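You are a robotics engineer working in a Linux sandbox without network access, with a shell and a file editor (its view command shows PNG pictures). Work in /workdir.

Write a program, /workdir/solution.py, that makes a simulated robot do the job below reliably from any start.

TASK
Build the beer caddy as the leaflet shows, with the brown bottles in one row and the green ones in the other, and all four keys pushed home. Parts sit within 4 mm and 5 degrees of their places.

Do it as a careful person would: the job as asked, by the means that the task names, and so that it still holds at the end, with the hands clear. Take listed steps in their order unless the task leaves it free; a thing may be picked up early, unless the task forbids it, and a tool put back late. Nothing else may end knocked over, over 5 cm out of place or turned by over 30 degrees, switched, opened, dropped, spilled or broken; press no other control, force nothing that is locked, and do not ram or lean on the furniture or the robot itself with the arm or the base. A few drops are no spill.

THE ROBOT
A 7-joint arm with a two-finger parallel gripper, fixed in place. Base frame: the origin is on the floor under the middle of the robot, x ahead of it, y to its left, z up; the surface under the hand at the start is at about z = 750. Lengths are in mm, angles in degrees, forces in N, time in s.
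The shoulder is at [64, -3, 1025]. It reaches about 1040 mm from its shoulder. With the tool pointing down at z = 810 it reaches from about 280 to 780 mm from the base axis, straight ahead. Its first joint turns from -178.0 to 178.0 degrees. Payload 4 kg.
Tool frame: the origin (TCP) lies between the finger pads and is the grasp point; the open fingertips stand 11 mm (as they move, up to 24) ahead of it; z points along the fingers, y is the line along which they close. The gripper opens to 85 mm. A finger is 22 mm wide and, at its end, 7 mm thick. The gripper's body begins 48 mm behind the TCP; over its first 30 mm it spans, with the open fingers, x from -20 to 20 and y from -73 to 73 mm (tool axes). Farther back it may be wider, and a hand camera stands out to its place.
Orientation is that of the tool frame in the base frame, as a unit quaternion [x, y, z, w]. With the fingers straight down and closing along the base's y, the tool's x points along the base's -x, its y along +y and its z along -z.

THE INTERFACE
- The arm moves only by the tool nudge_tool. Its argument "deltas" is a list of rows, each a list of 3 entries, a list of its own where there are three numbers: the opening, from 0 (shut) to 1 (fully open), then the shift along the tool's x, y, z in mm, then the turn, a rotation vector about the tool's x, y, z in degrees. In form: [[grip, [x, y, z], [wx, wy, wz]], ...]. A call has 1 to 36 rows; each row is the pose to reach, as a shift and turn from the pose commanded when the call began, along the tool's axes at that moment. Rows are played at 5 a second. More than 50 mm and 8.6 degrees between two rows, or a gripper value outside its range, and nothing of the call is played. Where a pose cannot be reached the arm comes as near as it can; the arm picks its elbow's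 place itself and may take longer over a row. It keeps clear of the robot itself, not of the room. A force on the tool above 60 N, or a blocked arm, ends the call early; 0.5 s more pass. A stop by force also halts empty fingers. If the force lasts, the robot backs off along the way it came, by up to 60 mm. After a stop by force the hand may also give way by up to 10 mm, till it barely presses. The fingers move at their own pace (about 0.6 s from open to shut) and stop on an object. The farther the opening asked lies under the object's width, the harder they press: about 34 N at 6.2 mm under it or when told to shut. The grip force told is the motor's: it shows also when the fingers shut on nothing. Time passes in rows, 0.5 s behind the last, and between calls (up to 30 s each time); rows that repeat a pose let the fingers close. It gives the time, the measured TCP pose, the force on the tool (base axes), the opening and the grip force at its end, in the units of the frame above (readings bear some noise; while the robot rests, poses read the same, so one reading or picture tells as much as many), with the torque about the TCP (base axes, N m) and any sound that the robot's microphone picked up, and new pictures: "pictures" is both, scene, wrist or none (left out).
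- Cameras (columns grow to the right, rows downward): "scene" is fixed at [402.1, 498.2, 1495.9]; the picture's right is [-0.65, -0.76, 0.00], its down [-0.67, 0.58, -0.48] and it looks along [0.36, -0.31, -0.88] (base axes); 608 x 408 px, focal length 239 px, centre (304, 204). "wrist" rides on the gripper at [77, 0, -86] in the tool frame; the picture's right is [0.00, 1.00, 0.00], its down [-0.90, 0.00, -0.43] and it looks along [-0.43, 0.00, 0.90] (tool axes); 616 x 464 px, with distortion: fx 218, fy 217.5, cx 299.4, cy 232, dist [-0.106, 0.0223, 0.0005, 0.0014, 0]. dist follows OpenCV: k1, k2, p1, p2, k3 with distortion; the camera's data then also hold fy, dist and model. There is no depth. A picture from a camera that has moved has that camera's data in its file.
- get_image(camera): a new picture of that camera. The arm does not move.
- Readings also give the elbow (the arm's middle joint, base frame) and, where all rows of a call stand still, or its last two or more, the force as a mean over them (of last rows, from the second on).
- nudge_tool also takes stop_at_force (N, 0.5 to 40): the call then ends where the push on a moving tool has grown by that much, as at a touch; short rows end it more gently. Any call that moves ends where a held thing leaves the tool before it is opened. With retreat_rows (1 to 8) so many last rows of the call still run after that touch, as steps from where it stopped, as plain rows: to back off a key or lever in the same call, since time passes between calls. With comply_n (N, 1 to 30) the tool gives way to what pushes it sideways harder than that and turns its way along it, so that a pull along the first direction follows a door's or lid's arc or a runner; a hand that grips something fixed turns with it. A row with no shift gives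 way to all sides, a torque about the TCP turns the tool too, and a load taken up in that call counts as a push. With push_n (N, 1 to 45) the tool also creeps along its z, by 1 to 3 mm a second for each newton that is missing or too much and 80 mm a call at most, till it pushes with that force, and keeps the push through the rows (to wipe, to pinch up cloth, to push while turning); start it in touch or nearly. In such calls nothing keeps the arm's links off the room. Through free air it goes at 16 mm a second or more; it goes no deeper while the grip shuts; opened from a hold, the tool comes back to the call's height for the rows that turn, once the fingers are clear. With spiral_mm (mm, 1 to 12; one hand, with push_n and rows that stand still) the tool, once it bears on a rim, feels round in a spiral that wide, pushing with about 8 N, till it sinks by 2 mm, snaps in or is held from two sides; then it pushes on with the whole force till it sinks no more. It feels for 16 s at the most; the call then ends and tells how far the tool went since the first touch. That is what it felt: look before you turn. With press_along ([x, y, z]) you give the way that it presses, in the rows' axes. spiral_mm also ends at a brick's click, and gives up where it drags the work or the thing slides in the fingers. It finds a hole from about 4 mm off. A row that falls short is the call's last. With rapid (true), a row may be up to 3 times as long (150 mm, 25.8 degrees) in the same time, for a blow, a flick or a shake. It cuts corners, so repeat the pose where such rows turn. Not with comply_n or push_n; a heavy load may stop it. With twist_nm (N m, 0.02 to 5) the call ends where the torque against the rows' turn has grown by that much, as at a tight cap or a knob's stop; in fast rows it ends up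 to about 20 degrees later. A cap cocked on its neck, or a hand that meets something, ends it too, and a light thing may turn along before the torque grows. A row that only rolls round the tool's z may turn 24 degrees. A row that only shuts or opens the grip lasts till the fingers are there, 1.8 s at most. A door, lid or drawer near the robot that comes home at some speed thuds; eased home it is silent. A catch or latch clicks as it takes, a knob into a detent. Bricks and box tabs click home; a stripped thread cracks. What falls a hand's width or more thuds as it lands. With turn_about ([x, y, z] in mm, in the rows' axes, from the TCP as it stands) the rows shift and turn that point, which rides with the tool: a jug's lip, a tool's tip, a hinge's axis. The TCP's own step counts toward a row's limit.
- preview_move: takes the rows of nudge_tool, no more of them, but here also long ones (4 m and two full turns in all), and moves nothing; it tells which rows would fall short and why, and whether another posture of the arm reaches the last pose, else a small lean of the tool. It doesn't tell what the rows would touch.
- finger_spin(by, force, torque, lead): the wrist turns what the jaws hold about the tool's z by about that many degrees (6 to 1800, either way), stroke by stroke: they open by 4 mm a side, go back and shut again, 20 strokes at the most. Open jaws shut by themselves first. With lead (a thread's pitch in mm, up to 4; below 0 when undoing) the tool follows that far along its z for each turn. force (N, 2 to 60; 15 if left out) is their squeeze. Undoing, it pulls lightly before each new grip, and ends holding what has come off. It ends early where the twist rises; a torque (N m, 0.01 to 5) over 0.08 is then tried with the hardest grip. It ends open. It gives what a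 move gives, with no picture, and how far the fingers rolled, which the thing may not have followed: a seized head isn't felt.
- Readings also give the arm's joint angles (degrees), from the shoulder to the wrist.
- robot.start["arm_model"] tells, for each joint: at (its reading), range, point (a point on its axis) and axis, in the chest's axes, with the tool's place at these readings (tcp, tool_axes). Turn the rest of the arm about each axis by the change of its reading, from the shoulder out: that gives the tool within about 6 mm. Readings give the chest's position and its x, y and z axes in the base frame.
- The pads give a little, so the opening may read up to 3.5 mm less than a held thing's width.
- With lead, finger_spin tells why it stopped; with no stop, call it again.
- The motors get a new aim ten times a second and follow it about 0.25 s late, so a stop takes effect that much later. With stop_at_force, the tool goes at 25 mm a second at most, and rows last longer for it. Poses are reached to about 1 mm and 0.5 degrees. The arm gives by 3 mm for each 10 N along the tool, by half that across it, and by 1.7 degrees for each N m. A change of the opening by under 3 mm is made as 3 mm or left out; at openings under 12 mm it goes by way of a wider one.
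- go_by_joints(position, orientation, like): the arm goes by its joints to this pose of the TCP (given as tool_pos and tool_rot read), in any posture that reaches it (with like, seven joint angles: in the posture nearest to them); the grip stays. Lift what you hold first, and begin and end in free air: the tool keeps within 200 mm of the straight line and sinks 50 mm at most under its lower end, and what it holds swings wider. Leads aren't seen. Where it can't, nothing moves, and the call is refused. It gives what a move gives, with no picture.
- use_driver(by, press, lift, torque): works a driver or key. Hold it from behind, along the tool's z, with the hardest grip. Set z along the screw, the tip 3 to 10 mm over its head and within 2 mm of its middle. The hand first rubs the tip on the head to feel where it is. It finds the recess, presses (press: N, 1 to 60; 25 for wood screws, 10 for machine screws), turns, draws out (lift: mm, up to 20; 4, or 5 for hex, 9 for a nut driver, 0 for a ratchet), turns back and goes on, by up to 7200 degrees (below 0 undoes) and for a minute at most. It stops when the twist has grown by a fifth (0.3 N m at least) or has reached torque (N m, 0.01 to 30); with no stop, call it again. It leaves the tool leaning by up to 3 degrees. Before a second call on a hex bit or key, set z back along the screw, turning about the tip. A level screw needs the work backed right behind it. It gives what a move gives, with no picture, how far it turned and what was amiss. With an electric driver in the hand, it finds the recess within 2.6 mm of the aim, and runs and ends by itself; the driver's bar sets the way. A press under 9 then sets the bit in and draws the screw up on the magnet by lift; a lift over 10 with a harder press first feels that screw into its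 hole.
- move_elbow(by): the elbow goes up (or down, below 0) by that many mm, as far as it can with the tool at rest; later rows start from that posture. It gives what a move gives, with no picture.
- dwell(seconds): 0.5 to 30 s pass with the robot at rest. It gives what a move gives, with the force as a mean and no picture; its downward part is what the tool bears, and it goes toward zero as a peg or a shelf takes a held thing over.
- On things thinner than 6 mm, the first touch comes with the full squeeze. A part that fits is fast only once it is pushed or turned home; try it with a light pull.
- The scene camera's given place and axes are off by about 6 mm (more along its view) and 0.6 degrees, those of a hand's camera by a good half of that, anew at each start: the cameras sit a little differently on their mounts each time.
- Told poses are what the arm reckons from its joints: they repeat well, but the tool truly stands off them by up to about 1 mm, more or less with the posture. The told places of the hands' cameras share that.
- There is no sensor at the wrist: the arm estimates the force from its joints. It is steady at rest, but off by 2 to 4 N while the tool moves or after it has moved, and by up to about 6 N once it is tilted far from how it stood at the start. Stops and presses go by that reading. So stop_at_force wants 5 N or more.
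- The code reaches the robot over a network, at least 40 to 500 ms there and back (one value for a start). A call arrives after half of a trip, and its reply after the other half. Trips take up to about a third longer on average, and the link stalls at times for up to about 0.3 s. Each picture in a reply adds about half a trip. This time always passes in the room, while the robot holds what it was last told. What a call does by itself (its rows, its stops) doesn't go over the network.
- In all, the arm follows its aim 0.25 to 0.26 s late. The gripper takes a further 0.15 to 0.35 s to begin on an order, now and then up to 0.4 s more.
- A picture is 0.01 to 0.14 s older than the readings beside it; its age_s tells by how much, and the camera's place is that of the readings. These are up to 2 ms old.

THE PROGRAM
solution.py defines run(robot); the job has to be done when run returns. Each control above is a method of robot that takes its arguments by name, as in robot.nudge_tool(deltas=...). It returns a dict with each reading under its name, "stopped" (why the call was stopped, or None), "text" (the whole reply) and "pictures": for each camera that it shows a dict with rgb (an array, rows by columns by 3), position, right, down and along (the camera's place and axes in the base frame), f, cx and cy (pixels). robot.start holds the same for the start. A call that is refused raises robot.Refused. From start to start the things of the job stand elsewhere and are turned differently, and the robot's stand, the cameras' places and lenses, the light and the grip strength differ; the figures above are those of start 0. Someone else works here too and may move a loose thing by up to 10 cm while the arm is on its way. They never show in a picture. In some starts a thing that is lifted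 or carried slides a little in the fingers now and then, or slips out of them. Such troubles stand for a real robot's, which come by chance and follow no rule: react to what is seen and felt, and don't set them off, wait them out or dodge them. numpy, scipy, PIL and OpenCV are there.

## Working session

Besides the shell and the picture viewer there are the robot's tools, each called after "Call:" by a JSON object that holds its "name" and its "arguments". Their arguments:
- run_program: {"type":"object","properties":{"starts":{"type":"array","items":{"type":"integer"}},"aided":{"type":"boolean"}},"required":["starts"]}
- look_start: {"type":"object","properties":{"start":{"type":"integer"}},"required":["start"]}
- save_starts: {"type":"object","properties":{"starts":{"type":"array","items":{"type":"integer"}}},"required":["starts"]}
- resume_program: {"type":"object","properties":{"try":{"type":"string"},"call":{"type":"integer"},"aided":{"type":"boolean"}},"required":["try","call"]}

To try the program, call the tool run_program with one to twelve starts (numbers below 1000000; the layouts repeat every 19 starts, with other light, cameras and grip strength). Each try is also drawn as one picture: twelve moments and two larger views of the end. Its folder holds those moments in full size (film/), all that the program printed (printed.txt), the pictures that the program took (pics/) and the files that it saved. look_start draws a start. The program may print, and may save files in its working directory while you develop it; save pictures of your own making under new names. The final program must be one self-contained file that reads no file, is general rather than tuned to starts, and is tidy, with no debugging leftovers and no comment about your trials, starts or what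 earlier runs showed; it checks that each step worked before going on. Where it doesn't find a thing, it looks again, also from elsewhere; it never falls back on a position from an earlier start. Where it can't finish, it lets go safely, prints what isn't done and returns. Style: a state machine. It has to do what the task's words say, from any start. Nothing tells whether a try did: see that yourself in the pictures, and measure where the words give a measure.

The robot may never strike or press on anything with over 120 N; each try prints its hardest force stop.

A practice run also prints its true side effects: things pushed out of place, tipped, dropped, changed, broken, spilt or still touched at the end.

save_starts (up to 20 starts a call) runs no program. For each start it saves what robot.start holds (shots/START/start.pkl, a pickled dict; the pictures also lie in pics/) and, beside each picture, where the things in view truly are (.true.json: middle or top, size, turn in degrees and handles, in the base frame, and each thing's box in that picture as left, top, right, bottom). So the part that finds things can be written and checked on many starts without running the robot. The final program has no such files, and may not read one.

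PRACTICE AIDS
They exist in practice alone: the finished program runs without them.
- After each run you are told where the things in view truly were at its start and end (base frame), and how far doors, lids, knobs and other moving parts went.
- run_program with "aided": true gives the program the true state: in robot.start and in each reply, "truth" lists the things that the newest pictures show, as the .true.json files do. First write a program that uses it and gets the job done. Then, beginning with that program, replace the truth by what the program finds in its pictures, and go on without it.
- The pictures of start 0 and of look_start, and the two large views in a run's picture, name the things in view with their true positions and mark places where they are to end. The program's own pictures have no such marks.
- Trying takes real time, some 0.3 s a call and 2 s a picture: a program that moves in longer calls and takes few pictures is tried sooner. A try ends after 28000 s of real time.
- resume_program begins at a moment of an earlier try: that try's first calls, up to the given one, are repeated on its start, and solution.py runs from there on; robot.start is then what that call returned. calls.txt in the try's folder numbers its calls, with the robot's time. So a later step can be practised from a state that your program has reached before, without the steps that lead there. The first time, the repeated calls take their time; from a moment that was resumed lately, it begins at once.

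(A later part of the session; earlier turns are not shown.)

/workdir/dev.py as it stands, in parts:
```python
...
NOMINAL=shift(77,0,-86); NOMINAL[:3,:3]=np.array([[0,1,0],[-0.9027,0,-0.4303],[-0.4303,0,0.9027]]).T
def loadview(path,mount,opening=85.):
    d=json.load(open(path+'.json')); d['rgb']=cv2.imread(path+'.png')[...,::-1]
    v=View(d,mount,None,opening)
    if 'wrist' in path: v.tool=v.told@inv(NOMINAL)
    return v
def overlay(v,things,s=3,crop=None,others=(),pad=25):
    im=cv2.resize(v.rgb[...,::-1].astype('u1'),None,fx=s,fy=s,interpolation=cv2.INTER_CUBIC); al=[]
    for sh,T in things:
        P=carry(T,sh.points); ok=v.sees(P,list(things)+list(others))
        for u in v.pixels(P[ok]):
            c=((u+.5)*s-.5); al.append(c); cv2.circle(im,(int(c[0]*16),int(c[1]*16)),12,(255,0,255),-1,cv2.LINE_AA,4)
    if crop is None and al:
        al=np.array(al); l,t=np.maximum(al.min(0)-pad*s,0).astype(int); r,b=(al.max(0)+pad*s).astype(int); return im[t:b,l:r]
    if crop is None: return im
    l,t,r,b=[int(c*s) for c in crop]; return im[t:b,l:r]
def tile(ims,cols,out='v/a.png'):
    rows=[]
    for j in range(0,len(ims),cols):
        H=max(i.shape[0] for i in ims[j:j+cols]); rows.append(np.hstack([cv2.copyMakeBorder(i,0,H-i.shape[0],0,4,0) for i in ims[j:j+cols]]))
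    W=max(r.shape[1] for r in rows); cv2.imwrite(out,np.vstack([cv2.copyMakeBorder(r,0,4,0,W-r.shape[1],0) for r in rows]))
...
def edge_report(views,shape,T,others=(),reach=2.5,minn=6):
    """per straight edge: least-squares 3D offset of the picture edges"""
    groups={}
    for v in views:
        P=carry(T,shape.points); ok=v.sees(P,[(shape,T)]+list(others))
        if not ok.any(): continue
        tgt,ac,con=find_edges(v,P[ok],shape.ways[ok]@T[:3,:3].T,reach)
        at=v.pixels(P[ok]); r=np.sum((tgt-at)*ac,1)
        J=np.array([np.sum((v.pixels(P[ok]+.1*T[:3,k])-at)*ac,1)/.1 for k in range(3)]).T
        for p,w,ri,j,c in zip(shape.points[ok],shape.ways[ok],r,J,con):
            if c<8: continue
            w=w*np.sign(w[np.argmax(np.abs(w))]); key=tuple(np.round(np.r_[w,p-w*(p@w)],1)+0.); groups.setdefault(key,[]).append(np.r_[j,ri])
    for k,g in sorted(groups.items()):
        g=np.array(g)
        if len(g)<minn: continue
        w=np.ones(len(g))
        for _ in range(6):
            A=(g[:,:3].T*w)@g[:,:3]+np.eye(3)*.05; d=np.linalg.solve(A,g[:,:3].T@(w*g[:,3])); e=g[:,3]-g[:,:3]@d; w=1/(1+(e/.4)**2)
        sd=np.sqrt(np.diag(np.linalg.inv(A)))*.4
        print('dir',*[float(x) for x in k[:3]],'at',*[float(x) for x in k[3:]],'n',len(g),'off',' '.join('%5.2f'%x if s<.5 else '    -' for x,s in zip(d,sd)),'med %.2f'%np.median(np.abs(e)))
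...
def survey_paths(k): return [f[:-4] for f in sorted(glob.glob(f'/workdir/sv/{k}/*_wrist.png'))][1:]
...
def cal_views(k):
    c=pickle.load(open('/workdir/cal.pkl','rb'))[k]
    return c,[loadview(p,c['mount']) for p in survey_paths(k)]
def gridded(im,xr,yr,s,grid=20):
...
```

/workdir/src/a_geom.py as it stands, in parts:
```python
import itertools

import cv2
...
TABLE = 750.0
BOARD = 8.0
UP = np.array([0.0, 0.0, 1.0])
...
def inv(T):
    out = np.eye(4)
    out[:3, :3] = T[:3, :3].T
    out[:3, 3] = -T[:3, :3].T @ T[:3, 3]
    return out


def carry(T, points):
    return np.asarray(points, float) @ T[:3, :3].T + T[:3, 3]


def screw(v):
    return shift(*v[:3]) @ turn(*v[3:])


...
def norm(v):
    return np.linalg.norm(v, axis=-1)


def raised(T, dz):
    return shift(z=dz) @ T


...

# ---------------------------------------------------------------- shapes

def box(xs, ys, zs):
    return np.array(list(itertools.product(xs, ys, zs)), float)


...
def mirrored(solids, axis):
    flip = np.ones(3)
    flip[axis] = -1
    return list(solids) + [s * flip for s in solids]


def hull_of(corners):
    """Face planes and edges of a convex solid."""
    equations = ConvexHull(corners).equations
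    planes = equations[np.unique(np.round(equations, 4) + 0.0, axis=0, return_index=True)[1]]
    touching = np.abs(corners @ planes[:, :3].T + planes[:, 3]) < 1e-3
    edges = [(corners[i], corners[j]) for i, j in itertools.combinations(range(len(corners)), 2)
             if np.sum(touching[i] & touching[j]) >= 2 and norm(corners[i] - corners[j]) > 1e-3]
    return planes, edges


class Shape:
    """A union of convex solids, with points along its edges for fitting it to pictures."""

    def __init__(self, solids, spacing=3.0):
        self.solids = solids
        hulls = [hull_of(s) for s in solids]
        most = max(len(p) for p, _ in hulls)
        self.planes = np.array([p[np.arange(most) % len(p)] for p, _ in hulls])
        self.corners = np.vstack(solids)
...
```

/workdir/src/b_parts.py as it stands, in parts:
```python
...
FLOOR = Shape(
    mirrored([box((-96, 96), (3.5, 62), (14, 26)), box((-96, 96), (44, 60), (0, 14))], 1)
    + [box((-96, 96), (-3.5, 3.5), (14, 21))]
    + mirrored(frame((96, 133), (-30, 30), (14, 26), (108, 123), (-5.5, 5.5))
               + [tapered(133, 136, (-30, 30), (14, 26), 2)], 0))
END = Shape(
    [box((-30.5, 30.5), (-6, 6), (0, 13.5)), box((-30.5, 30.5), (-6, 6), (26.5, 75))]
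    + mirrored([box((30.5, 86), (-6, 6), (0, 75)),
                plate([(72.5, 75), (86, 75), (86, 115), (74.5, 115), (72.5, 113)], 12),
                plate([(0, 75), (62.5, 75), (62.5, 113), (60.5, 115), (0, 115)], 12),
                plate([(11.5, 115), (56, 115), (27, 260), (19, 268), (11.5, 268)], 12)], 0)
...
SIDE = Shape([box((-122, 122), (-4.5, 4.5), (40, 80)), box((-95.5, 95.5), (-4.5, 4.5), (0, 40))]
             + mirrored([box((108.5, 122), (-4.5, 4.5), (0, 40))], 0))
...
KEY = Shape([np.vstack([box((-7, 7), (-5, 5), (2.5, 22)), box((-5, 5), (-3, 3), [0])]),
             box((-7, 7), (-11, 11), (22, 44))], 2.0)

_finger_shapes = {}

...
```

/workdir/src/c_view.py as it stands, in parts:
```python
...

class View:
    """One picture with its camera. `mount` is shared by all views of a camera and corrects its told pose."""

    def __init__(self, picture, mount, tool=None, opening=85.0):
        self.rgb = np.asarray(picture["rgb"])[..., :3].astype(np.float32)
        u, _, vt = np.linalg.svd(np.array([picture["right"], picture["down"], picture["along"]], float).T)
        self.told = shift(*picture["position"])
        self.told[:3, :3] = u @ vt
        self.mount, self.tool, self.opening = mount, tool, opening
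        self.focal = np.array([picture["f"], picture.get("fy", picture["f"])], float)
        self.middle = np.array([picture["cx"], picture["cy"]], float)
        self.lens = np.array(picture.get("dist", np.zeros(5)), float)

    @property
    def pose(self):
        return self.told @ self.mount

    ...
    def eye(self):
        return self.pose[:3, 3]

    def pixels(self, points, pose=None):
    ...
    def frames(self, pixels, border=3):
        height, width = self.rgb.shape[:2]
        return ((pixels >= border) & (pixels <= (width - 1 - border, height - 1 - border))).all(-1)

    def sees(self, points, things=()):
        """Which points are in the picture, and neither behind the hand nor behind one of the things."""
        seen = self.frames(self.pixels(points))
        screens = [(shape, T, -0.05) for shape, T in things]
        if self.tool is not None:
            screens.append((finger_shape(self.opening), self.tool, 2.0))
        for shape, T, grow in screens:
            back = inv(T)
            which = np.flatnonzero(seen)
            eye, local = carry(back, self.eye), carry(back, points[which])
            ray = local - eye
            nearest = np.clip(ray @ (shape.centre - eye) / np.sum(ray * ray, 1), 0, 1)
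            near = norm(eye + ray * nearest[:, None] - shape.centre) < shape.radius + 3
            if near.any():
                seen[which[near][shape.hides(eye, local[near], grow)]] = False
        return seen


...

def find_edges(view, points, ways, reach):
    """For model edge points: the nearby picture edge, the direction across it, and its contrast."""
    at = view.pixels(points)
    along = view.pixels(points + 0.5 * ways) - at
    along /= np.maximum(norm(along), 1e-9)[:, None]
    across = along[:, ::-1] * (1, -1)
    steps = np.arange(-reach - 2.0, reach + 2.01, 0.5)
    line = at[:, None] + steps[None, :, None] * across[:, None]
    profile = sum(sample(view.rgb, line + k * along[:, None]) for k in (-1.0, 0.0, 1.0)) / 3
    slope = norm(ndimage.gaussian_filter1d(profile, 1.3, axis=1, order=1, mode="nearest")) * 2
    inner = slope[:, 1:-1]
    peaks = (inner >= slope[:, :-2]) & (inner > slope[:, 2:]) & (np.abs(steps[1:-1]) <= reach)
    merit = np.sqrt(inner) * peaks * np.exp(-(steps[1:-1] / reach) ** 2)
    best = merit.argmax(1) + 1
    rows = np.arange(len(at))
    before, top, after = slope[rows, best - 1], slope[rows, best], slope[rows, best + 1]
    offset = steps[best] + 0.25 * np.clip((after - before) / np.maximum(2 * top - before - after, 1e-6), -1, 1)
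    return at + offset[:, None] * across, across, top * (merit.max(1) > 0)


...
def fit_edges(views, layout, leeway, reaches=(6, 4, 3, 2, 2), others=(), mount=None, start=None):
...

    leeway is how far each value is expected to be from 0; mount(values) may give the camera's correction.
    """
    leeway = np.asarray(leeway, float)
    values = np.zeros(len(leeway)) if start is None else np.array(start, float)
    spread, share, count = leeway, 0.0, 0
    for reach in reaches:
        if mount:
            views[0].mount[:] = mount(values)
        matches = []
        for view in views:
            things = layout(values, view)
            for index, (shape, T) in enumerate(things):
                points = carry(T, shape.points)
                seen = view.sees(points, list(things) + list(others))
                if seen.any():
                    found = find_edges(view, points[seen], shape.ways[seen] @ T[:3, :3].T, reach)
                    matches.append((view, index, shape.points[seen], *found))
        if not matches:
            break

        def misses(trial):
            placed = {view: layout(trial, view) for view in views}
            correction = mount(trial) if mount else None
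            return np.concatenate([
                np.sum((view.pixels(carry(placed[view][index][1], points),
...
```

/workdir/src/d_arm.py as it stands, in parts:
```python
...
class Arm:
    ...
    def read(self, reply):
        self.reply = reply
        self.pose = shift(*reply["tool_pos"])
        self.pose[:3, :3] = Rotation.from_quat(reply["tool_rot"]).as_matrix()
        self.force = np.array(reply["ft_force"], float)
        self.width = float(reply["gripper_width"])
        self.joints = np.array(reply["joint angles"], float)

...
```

View /workdir/v/a.png

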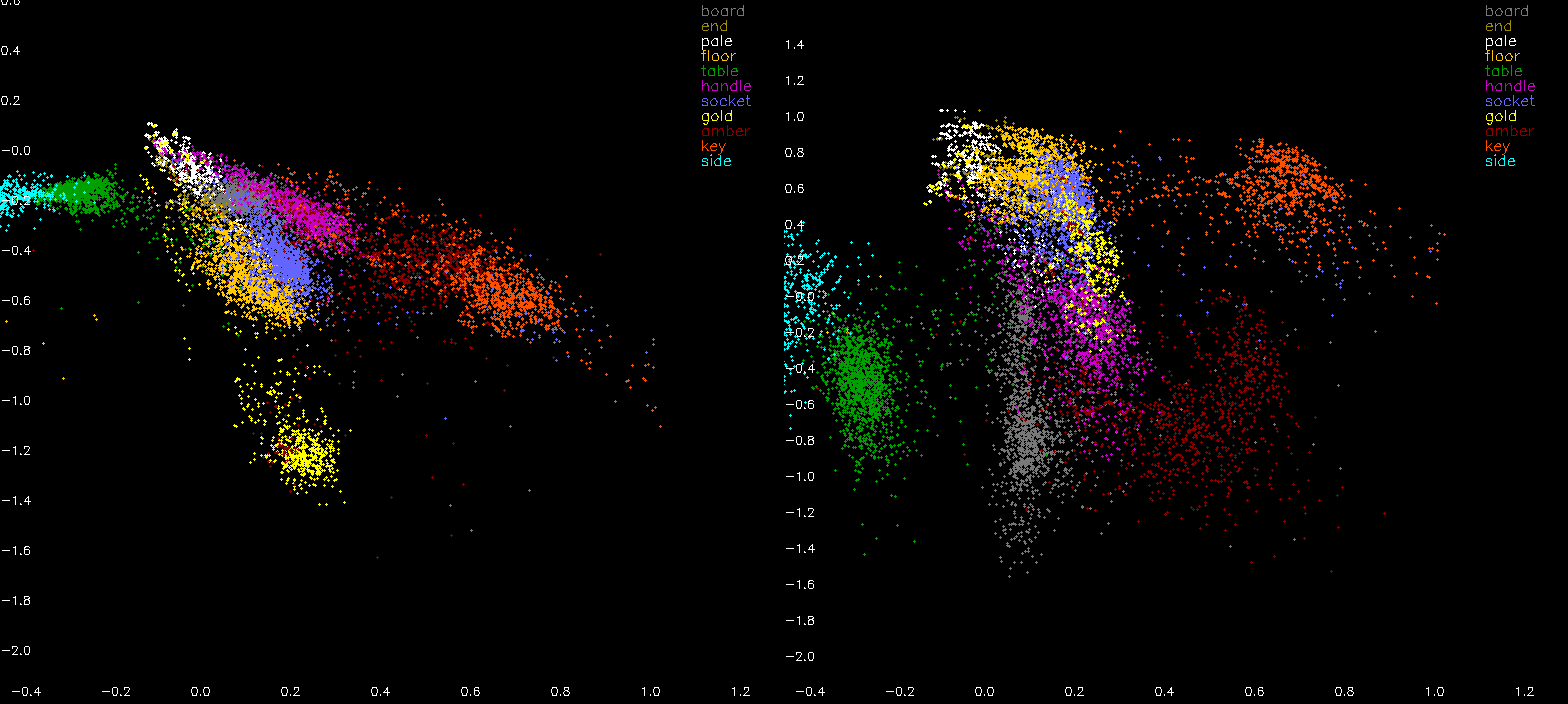

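```bash
cd /workdir
python3 - <<'E'
import re
s=open('/workdir/src/a_geom.py').read()
i=s.index('# ---------------------------------------------------------------- shapes')
j=s.index('class Shape:')
head=s[:j]
head=head.replace('import itertools\n','import functools\nimport itertools\n')
head=head.replace('''def raised(T, dz):''','''def ramp(x, zero, one):
    return np.clip((x - zero) / (one - zero), 0, 1)


def raised(T, dz):''')
head=head.replace('''def hull_of(corners):''','''def circle(radius, z, count=12):
    angles = np.linspace(0, 2 * np.pi, count, endpoint=False)
    return np.c_[radius * np.cos(angles), radius * np.sin(angles), np.full(count, float(z))]


def hull_of(corners):''')
body='''def skin(solid, spacing):
    """Points all over a convex solid's surface."""
    planes, edges = hull_of(solid)
    points = [np.linspace(a, b, int(norm(b - a) / spacing) + 2) for a, b in edges]
    for plane in planes:
        face = solid[np.abs(solid @ plane[:3] + plane[3]) < 1e-3]
        middle = face.mean(0)
        axes = np.linalg.svd(face - middle)[2][:2]
        steps = np.arange(-12, 13) * 2.0 * spacing
        grid = middle + box(steps, steps, [0])[:, :2] @ axes
        points.append(grid[(grid @ planes[:, :3].T + planes[:, 3]).max(1) < 1e-3])
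    return np.unique(np.round(np.vstack(points), 1), axis=0)


class Shape:
    """A union of convex solids."""

    def __init__(self, solids, spacing=3.0):
        self.solids, self.spacing = solids, spacing
        self.hulls = [hull_of(s) for s in solids]
        most = max(len(p) for p, _ in self.hulls)
        self.planes = np.array([p[np.arange(most) % len(p)] for p, _ in self.hulls])
        self.bounds = np.array([(s.min(0), s.max(0)) for s in solids])
        self.corners = np.vstack(solids)
        self.low, self.high = self.corners.min(0), self.corners.max(0)
        self.centre = (self.low + self.high) / 2
        self.radius = norm(self.high - self.low) / 2

    @functools.cached_property
    def surface(self):
        return np.vstack([skin(s, 3 * self.spacing) for s in self.solids])

    @functools.cached_property
    def creases(self):
        """Points along the edges that show, and the edges' directions there."""
        points, ways = [], []
        for a, b in (edge for _, edges in self.hulls for edge in edges):
            length = norm(b - a)
            if length < 3.5:
                continue
            count = int((length - 2.5) / self.spacing) + 1
            way = (b - a) / length
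            on_edge = (a + b) / 2 + (np.arange(count) - (count - 1) / 2)[:, None] * self.spacing * way
            u = np.cross(way, [0.3, 0.5, 0.81])
            u /= norm(u)
            ring = circle(0.2, 0, 24) @ np.array([u, np.cross(way, u), way])
            inside = self.heights((on_edge[:, None] + ring).reshape(-1, 3)).max(2).min(1) < 1e-6
            filled = inside.reshape(count, -1).mean(1)
            real = (np.abs(filled - 0.5) > 0.09) & (filled < 0.95)
            points.append(on_edge[real])
            ways.append(np.tile(way, (real.sum(), 1)))
        return np.vstack(points), np.vstack(ways)

    def edges(self, eye):
        return self.creases

    def heights(self, points):
        flat_planes = self.planes.reshape(-1, 4)
        return (points @ flat_planes[:, :3].T + flat_planes[:, 3]).reshape(len(points), *self.planes.shape[:2])

    def distance(self, points):
        """Distance from the shape, on the safe side; below 0 inside."""
        beyond = np.maximum(self.bounds[:, 0] - points[:, None], points[:, None] - self.bounds[:, 1])
        by_bounds, by_faces = norm(np.maximum(beyond, 0)), self.heights(points).max(2)
        return np.where(by_faces > 0, np.maximum(by_bounds, by_faces), by_faces).min(1)

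    def hides(self, eye, points, grow=-0.05):
        """Whether the shape lies between the eye and each point."""
        at_eye = self.heights(eye[None]) - grow
        slope = self.heights(points) - grow - at_eye
        slope[np.abs(slope) < 1e-9] = 1e-9
        crossing = -at_eye / slope
        enter = np.where(slope < 0, crossing, 0.0).max(2)
        leave = np.where(slope > 0, crossing, 1.0).min(2)
        return (np.maximum(enter, 0.0) < np.minimum(leave, 1.0)).any(1)


class Round(Shape):
    """A stack of cut cones (r0, z0, r1, z1) round the z axis, with some rims (r, z) that show as edges."""

    def __init__(self, cones, rims):
        super().__init__([np.vstack([circle(r0, z0), circle(r1, z1)]) for r0, z0, r1, z1 in cones], 4.0)
        self.cones, self.rims = np.array(cones, float), np.vstack([circle(r, z, 36) for r, z in rims])

    def edges(self, eye):
        points, ways = [self.rims], [np.cross(UP, self.rims) / norm(self.rims[:, :2])[:, None]]
        for r0, z0, r1, z1 in self.cones:
            slope = (r1 - r0) / (z1 - z0)
            facing = (r0 + slope * (eye[2] - z0)) / max(norm(eye[:2]), 1e-6)
            if abs(facing) < 0.98 and z1 - z0 > 8:
                heights = np.arange(z0 + 3, z1 - 2, self.spacing)[:, None]
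                for angle in np.arctan2(eye[1], eye[0]) + np.arccos(facing) * np.array([1, -1]):
                    out = np.array([np.cos(angle), np.sin(angle), 0])
                    points.append((r0 + slope * (heights - z0)) * out + heights * UP)
                    ways.append(np.tile((UP + slope * out) / np.hypot(1, slope), (len(heights), 1)))
        return np.vstack(points), np.vstack(ways)

    def distance(self, points):
        r, z = norm(points[:, :2])[:, None], points[:, 2:]
        r0, z0, r1, z1 = self.cones.T
        slope = (r1 - r0) / (z1 - z0)
        return np.maximum((r - r0 - slope * (z - z0)) / np.hypot(1, slope), np.maximum(z0 - z, z - z1)).min(1)
'''
open('/workdir/src/a_geom.py','w').write(head+body)
s=open('/workdir/src/b_parts.py').read()
i=s.index('_finger_shapes = {}')
s=s[:i].rstrip()+'''
BOTTLE = Round([(27.6, 0, 27.6, 105), (27.6, 105, 13, 150), (13, 150, 13, 186), (14, 186, 14, 191)],
               [(27.6, 0), (14, 191)])

RACK_PITCH = 44.0
RACK = Shape([box((-158, 158), (-196, 66), (-BOARD, 0))]
             + [box((x - reach, x + reach), (RACK_PITCH * row + side * (half + 0.5), RACK_PITCH * row + side * (half + 8.5)),
                    (0, 22))
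                for x, row, half, reach in ((-80, 1, 3, 45), (80, 1, 3, 45), (0, 0, 3, 65), (0, -1, 4.5, 65),
                                            (0, -2, 4.5, 65), (0, -3, 6, 65), (0, -4, 6, 65)) for side in (1, -1)])
SOCKETS = np.array([(x, -54.0, 0.0) for x in (-120, -40, 40, 120)])
SOCKET_TOP = 24.0
TRAY = Shape([box((-158, 158), (-80, 190), (-BOARD, 0))]
             + [box((x - 11.5, x + 11.5), (y - 14, y + 14), (0, SOCKET_TOP)) for x, y, _ in SOCKETS]
             + mirrored([box((65, 75), (-19, 19), (0, 12))] + mirrored([box((65, 75), (11.5, 19), (12, 26))], 1), 0))
LEAFLET_SLOPE = 0.65
LEAFLET = Shape([box((-213, 213), (-3, 200), (0, 6)),
                 np.vstack([box((-213, 213), (-3, 170), [0]), box((-213, 213), (158, 170), [252])])])
PEDESTAL = Shape([box((-150, 150), (-110, 110), (0, 1100))])


# ---------------------------------------------------------------- the hand (tool frame)

def fingertip(opening):
    """How far the fingertips stand ahead of the TCP."""
    return -32.8 + np.sqrt(57.5 ** 2 - (opening / 2 - 5.5) ** 2)


def link(a, b, radius, half_width):
    """A bar between two points in y and z."""
    ends = np.vstack([circle(radius, 0, 6)[:, :2] + end for end in (a, b)])
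    return np.array([(x, y, z) for x in (-half_width, half_width) for y, z in ends[ConvexHull(ends).vertices]])


WRIST = Shape([np.vstack([box((-20, 20), (-38, 38), (-78, -62)), circle(38, -104, 8)]),
               np.vstack([circle(39, -104, 8), circle(39, -230, 8)]),
               np.vstack([circle(41, -230, 8), circle(60, -290, 8), circle(60, -365, 8)]),
               box((-53, -30), (-16, 16), (-118, -84)), box((35, 80), (-45, 45), (-170, -135)),
               box((35, 98), (-13, 13), (-135, -105)), box((65, 98), (-13, 13), (-105, -83))], 4.0)


@functools.lru_cache(maxsize=None)
def fingers(opening):
    half, tip = opening / 2, fingertip(opening)
    swing = np.radians(33.2) - np.arcsin((half - 5.5) / 57.5)
    knuckle = 30.6 + 31.7 * np.cos(swing), -83.5 + 31.7 * np.sin(swing)
    inner, outer = (half + 7.5, tip - 44.5), (half + 25.5, tip - 51)
    return Shape(mirrored([box((-11, 11), (half, half + 7.5), (tip - 38, tip)),
                           np.vstack([box((-8, 8), (half + 7, half + 9), [tip - 18]),
                                      box((-8, 8), (half + 7, half + 14), [tip - 38])]),
                           link(inner, outer, 7.5, 13.5), link((13.2, -77.5), inner, 6.5, 19.5),
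                           link(knuckle, outer, 7, 13.5), link((30.6, -83.5), knuckle, 7, 13.5)], 1), 2.0)


@functools.lru_cache(maxsize=None)
def hand_points(opening):
    return np.vstack([fingers(opening).surface, WRIST.surface])
'''
open('/workdir/src/b_parts.py','w').write(s)
E
sed -i 's/finger_shape(self.opening)/fingers(round(self.opening))/' src/c_view.py
cat > t9.py <<'E'
exec(open('dev.py').read())
print([round(fingertip(o),1) for o in (0,20,40,60,75,85)],len(hand_points(20)),len(WRIST.surface),[len(s.surface) for s in (END,SIDE,KEY,BOTTLE,FLOOR)])
os.system('cat runs/005_start0/calls.txt | cut -c1-110 | sed -n 1,4p; ls runs/005_start0/pics | grep png | tr "\\n" " "')
m=screw([-0.8,2.8,5.3,.19,.08,.56])
def ov(path,op,crop,s):
    v=loadview(path,m,op); tool=v.tool; v.tool=None
    im=cv2.resize((255*(v.rgb[...,::-1]/255)**.6).astype('u1'),None,fx=s,fy=s,interpolation=cv2.INTER_CUBIC)
    sh=Shape(fingers(op).solids+WRIST.solids[:1],1.); P=carry(tool,sh.creases[0]); ok=v.sees(P,[(sh,tool)])
    for u in v.pixels(P[ok]): cv2.circle(im,tuple(((u+.5)*s*16).astype(int)),12,(255,0,255),-1,cv2.LINE_AA,4)
    l,t,r,b=[c*s for c in crop]; return im[t:b,l:r]
fs=sorted(glob.glob('runs/005_start0/pics/*wrist.png'))
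tile([ov(survey_paths(0)[1],85,(0,240,616,464),2),ov(fs[int(sys.argv[1])][:-4],int(sys.argv[2]),(0,200,616,464),2)],1)
E
python3 t9.py 3 6
```

```text
1 2.3 s nudge_tool
2 6.1 s nudge_tool
3 8.3 s nudge_tool
4 9.8 s nudge_tool
000_scene.png 000_wrist.png 004_wrist.png 005_wrist.png 007_wrist.png 010_wrist.png 015_scene.png 026_wrist.png 028_wrist.png 030_wrist.png 032_wrist.png 038_scene.png 049_wrist.png 051_wrist.png 053_wrist.png 055_wrist.png 061_scene.png 073_wrist.png 074_wrist.png 076_wrist.png 079_wrist.png 084_scene.png 086_scene.png 098_wrist.png 099_wrist.png 102_wrist.png 104_wrist.png 109_scene.png [np.float64(24.4), np.float64(24.5), np.float64(22.8), np.float64(19.2), np.float64(15.0), np.float64(11.2)] 2022 770 [1048, 544, 104, 416, 1290]
```

View /workdir/v/a.png

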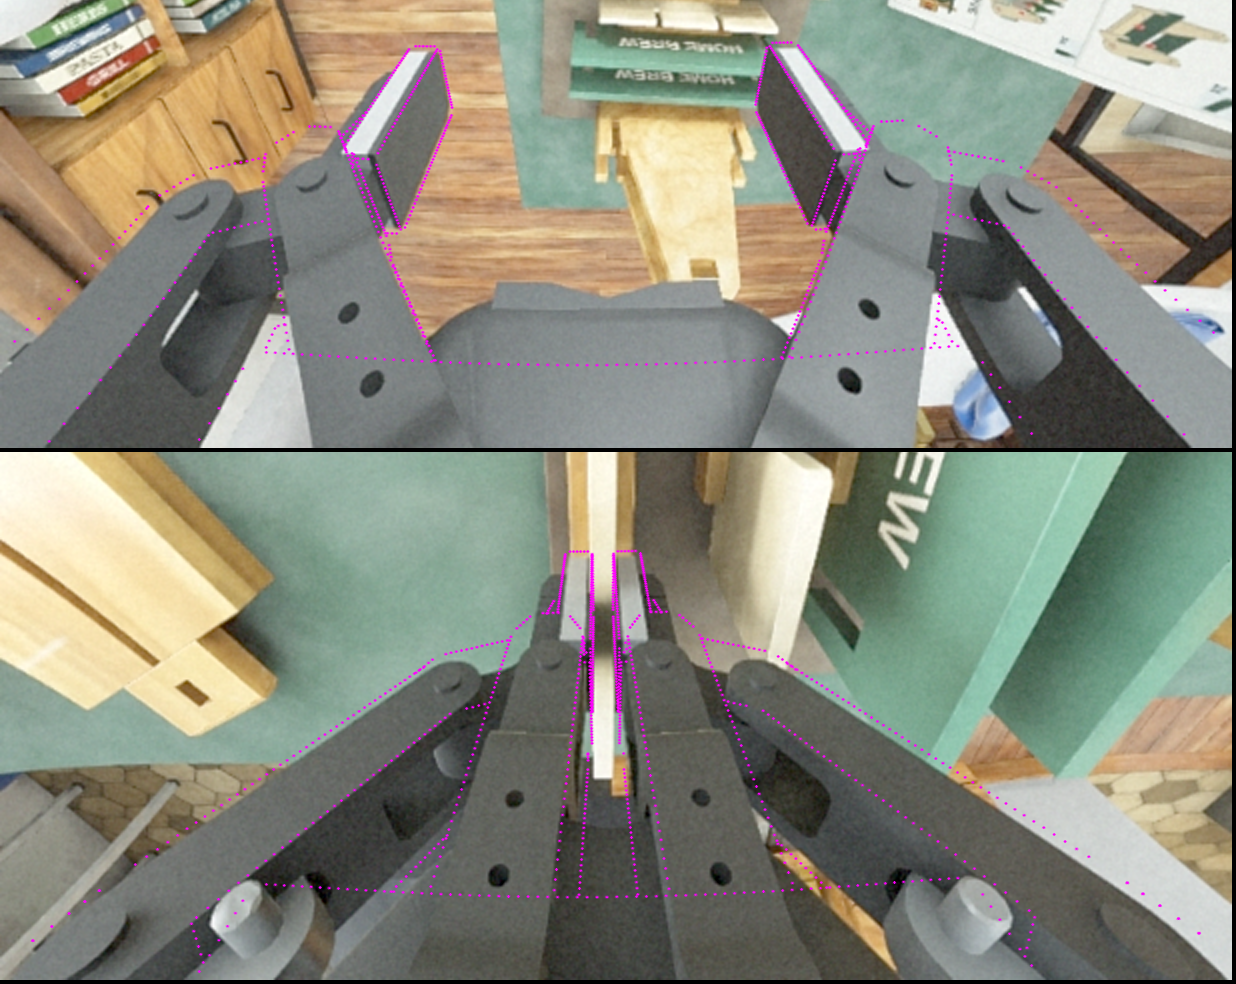

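```bash
cd /workdir && python3 - <<'E'
s=open('/workdir/src/b_parts.py').read()
s=s.replace('''np.vstack([box((-20, 20), (-38, 38), (-78, -62)), circle(38, -104, 8)]),''','''box((-20, 20), (-22, 22), (-78, -49)), np.vstack([box((-20, 20), (-38, 38), (-78, -64)), circle(38, -104, 8)]),''')
s=s.replace('''box((-8, 8), (half + 7, half + 9), [tip - 18])''','''box((-8, 8), (half + 7, half + 12), [tip - 6])''')
s=s.replace('link(inner, outer, 7.5, 13.5), link((13.2, -77.5), inner, 6.5, 19.5)','link(inner, outer, 7, 13), link((13.2, -77.5), inner, 6, 18.5)')
open('/workdir/src/b_parts.py','w').write(s)
s=open('/workdir/src/c_view.py').read()
s=s.replace('''class View:
    """One picture with its camera. `mount` is shared by all views of a camera and corrects its told pose."""

    def __init__(self, picture, mount, tool=None, opening=85.0):
        self.rgb = np.asarray(picture["rgb"])[..., :3].astype(np.float32)
''','''class Camera:
    """What all pictures of a camera share: the correction of its told pose, and its white balance."""

    def __init__(self):
        self.mount, self.gains = np.eye(4), np.ones(3, np.float32)


class View:
    """One picture with its place, and with the hand's pose and opening at that time."""

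    def __init__(self, picture, camera, tool, opening):
        self.rgb = np.asarray(picture["rgb"])[..., :3].astype(np.float32)
''')
s=s.replace("self.mount, self.tool, self.opening = mount, tool, opening","self.camera, self.tool, self.opening = camera, tool, int(round(opening))")
s=s.replace("return self.told @ self.mount","return self.told @ self.camera.mount")
i=s.index('    def sees(self'); j=s.index('def find_edges')
s=s[:i]+'''    @functools.cached_property
    def unmasked(self):
        """1 where the picture shows the room, 0 where it shows the hand."""
        mask = np.ones(self.rgb.shape[:2], np.uint8)
        for solid in fingers(self.opening).solids + WRIST.solids[:2]:
            outline = self.pixels(carry(self.tool, np.linspace(solid[:, None], solid, 4).reshape(-1, 3)))
            cv2.fillConvexPoly(mask, cv2.convexHull(np.round(outline).astype(np.int32)), 0)
        return cv2.erode(mask, np.ones((5, 5)), borderValue=0).astype(np.float32)

    @functools.cached_property
    def colours(self):
        """For each material, how much each pixel looks like it."""
        red, green, blue = np.log(cv2.GaussianBlur(self.rgb, (3, 3), 0.5) * self.camera.gains + 6).transpose(2, 0, 1)
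        warm, cool, light = red - green, blue - green, red - np.log(120.0)
        plain = ramp(warm, -0.16, -0.07) * ramp(warm, 0.47, 0.35)
        found = {
            "table": ramp(warm, -0.06, -0.14) * ramp(cool, -0.48, -0.38),
            "paint": ramp(warm, -0.1, -0.25) * ramp(cool, -0.48, -0.38),
            "wood": plain * ramp(light, -0.1, 0.25) * ramp(cool, -0.15, -0.32) * ramp(cool, -1.05, -0.85),
            "bright": plain * ramp(light, -0.05, 0.3) * ramp(cool, -1.05, -0.85),
            "white": ramp(np.abs(warm), 0.16, 0.09) * ramp(cool, -0.26, -0.16) * ramp(light, -0.5, -0.15),
            "board": ramp(warm, 0.0, 0.07) * ramp(warm, 0.32, 0.22) * ramp(light, 0.3, 0.0) * ramp(cool, -0.42, -0.32),
            "walnut": ramp(warm, 0.14, 0.24) * ramp(warm, 0.55, 0.42) * ramp(light, 0.45, 0.2) * ramp(cool, -0.55, -0.42),
            "orange": ramp(warm, 0.3, 0.5) * ramp(light + 0.6 * warm, 0.3, 0.65),
            "gold": ramp(cool, -0.65, -0.9) * ramp(warm, -0.02, 0.08) * ramp(warm, 0.55, 0.43),
            "brown": ramp(warm, 0.2, 0.4) * ramp(light + 0.6 * warm, 0.65, 0.3),
            "green": ramp(warm, -0.12, -0.28) * ramp(cool, -0.3, -0.48)}
        found["amber"] = np.maximum(found["brown"], found["gold"])
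        found["pale ale"] = np.maximum(found["green"], 0.6 * found["white"])
        found["key"] = np.maximum(found["wood"], 0.7 * found["orange"])
        return {name: image.astype(np.float32) for name, image in found.items()}

    def sees(self, points, things=()):
        """Which points are in the picture, and neither behind the hand nor behind one of the things."""
        pixels = self.pixels(points)
        seen = self.frames(pixels) & (sample(self.unmasked, pixels) > 0.9)
        for shape, T in things:
            back = inv(T)
            which = np.flatnonzero(seen)
            eye, local = carry(back, self.eye), carry(back, points[which])
            ray = local - eye
            nearest = np.clip(ray @ (shape.centre - eye) / np.sum(ray * ray, 1), 0, 1)
            near = norm(eye + ray * nearest[:, None] - shape.centre) < shape.radius + 3
            if near.any():
                seen[which[near][shape.hides(eye, local[near])]] = False
        return seen


def sample(image, pixels):
    """The image at an array of pixels."""
    count = pixels.size // 2
    table = np.zeros((-(-count // 256) * 256 + 256, 2), np.float32)
    table[:count] = pixels.reshape(-1, 2)
    values = cv2.remap(image, table.reshape(-1, 256, 2), None, cv2.INTER_LINEAR, borderMode=cv2.BORDER_REPLICATE)
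    return values.reshape(len(table), -1)[:count].reshape(pixels.shape[:-1] + image.shape[2:])


def balance(views):
    """Sets the camera's white balance by the table's green."""
    spots = box(np.arange(280, 900, 15), np.arange(-600, 600, 15), [TABLE])
    seen = np.vstack([sample(view.rgb, view.pixels(spots[view.sees(spots)])) for view in views]) + 6
    tints = np.log(seen / seen[:, 1:2])
    green = (tints[:, 0] < -0.08) & (tints[:, 2] > -0.5) & (tints[:, 2] < 0.15)
    if green.mean() > 0.1:
        views[0].camera.gains = np.exp((-0.24, 0, -0.18) - np.median(tints[green], 0)).astype(np.float32)


def evidence(views, colour, points):
    """How much the points look like a material, as a mean over the views that show them."""
    total, weight = 0.0, 0.05
    for view in views:
        pixels, ray = view.pixels(points), view.eye - points
        steep = np.maximum(ray[..., 2] ** 2 / np.sum(ray * ray, -1), 0.3)
        shown = sample(view.unmasked, pixels) * steep
        total, weight = total + shown * sample(view.colours[colour], pixels), weight + shown
    return total / weight


'''+s[j:]
s=s.replace('''                points = carry(T, shape.points)
                seen = view.sees(points, list(things) + list(others))
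                if seen.any():
                    found = find_edges(view, points[seen], shape.ways[seen] @ T[:3, :3].T, reach)
                    matches.append((view, index, shape.points[seen], *found))''','''                points, ways = shape.edges(carry(inv(T), view.eye))
                seen = view.sees(carry(T, points), list(things) + list(others))
                if seen.any():
                    found = find_edges(view, carry(T, points[seen]), ways[seen] @ T[:3, :3].T, reach)
                    matches.append((view, index, points[seen], *found))''')
s=s.replace("views[0].mount[:] = mount(values)","views[0].camera.mount = mount(values)")
open('/workdir/src/c_view.py','w').write(s)
s=open('/workdir/dev.py').read()
s=s.replace('''    v=View(d,mount,None,opening)
    if 'wrist' in path: v.tool=v.told@inv(NOMINAL)
    return v''','''    if not isinstance(mount,Camera): c=Camera(); c.mount=mount; mount=c
    v=View(d,mount,None,opening); v.tool=v.told@inv(NOMINAL)
    return v''')
s=s.replace("P=carry(T,sh.points); ok=v.sees(P,list","P=carry(T,sh.edges(carry(inv(T),v.eye))[0]); ok=v.sees(P,list")
s=s.replace("P=carry(T,shape.points); ok=v.sees(P,[(shape,T)]+list(others))","pts,ways=shape.edges(carry(inv(T),v.eye)); P=carry(T,pts); ok=v.sees(P,[(shape,T)]+list(others))").replace("shape.ways[ok]","ways[ok]").replace("shape.points[ok]","pts[ok]")
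s=s.replace("    return c,[loadview(p,c['mount']) for p in survey_paths(k)]","    cam=Camera(); cam.mount=c['mount']; vs=[loadview(p,cam) for p in survey_paths(k)]; balance(vs)\n    return c,vs")
open('/workdir/dev.py','w').write(s)
E
cat > t10.py <<'E'
exec(open('dev.py').read())
ims=[]
for k,i in ((5,2),(7,2),(8,4),(17,3),(0,6),(12,0),(2,4),(16,1)):
    c,vs=cal_views(k); v=vs[i]; C=v.colours
    a=np.zeros(v.rgb.shape)
    for n,col in dict(table=(40,70,40),wood=(0,200,255),white=(255,255,255),board=(90,90,90),walnut=(160,0,160),orange=(0,0,255),gold=(255,255,0),brown=(160,0,0),green=(0,255,0)).items(): a+=C[n][...,None]*col
    a=np.clip(a,0,255)*v.unmasked[...,None]
    ims+= [v.rgb[:330,110:500,::-1].astype('u1'),a[:330,110:500].astype('u1')]
tile(ims,4)
E
python3 t10.py
```

```text
<string>:436: RuntimeWarning: Mean of empty slice.
numpy/_core/_methods.py:144: RuntimeWarning: invalid value encountered in scalar divide
  ret = ret.dtype.type(ret / rcount)
```

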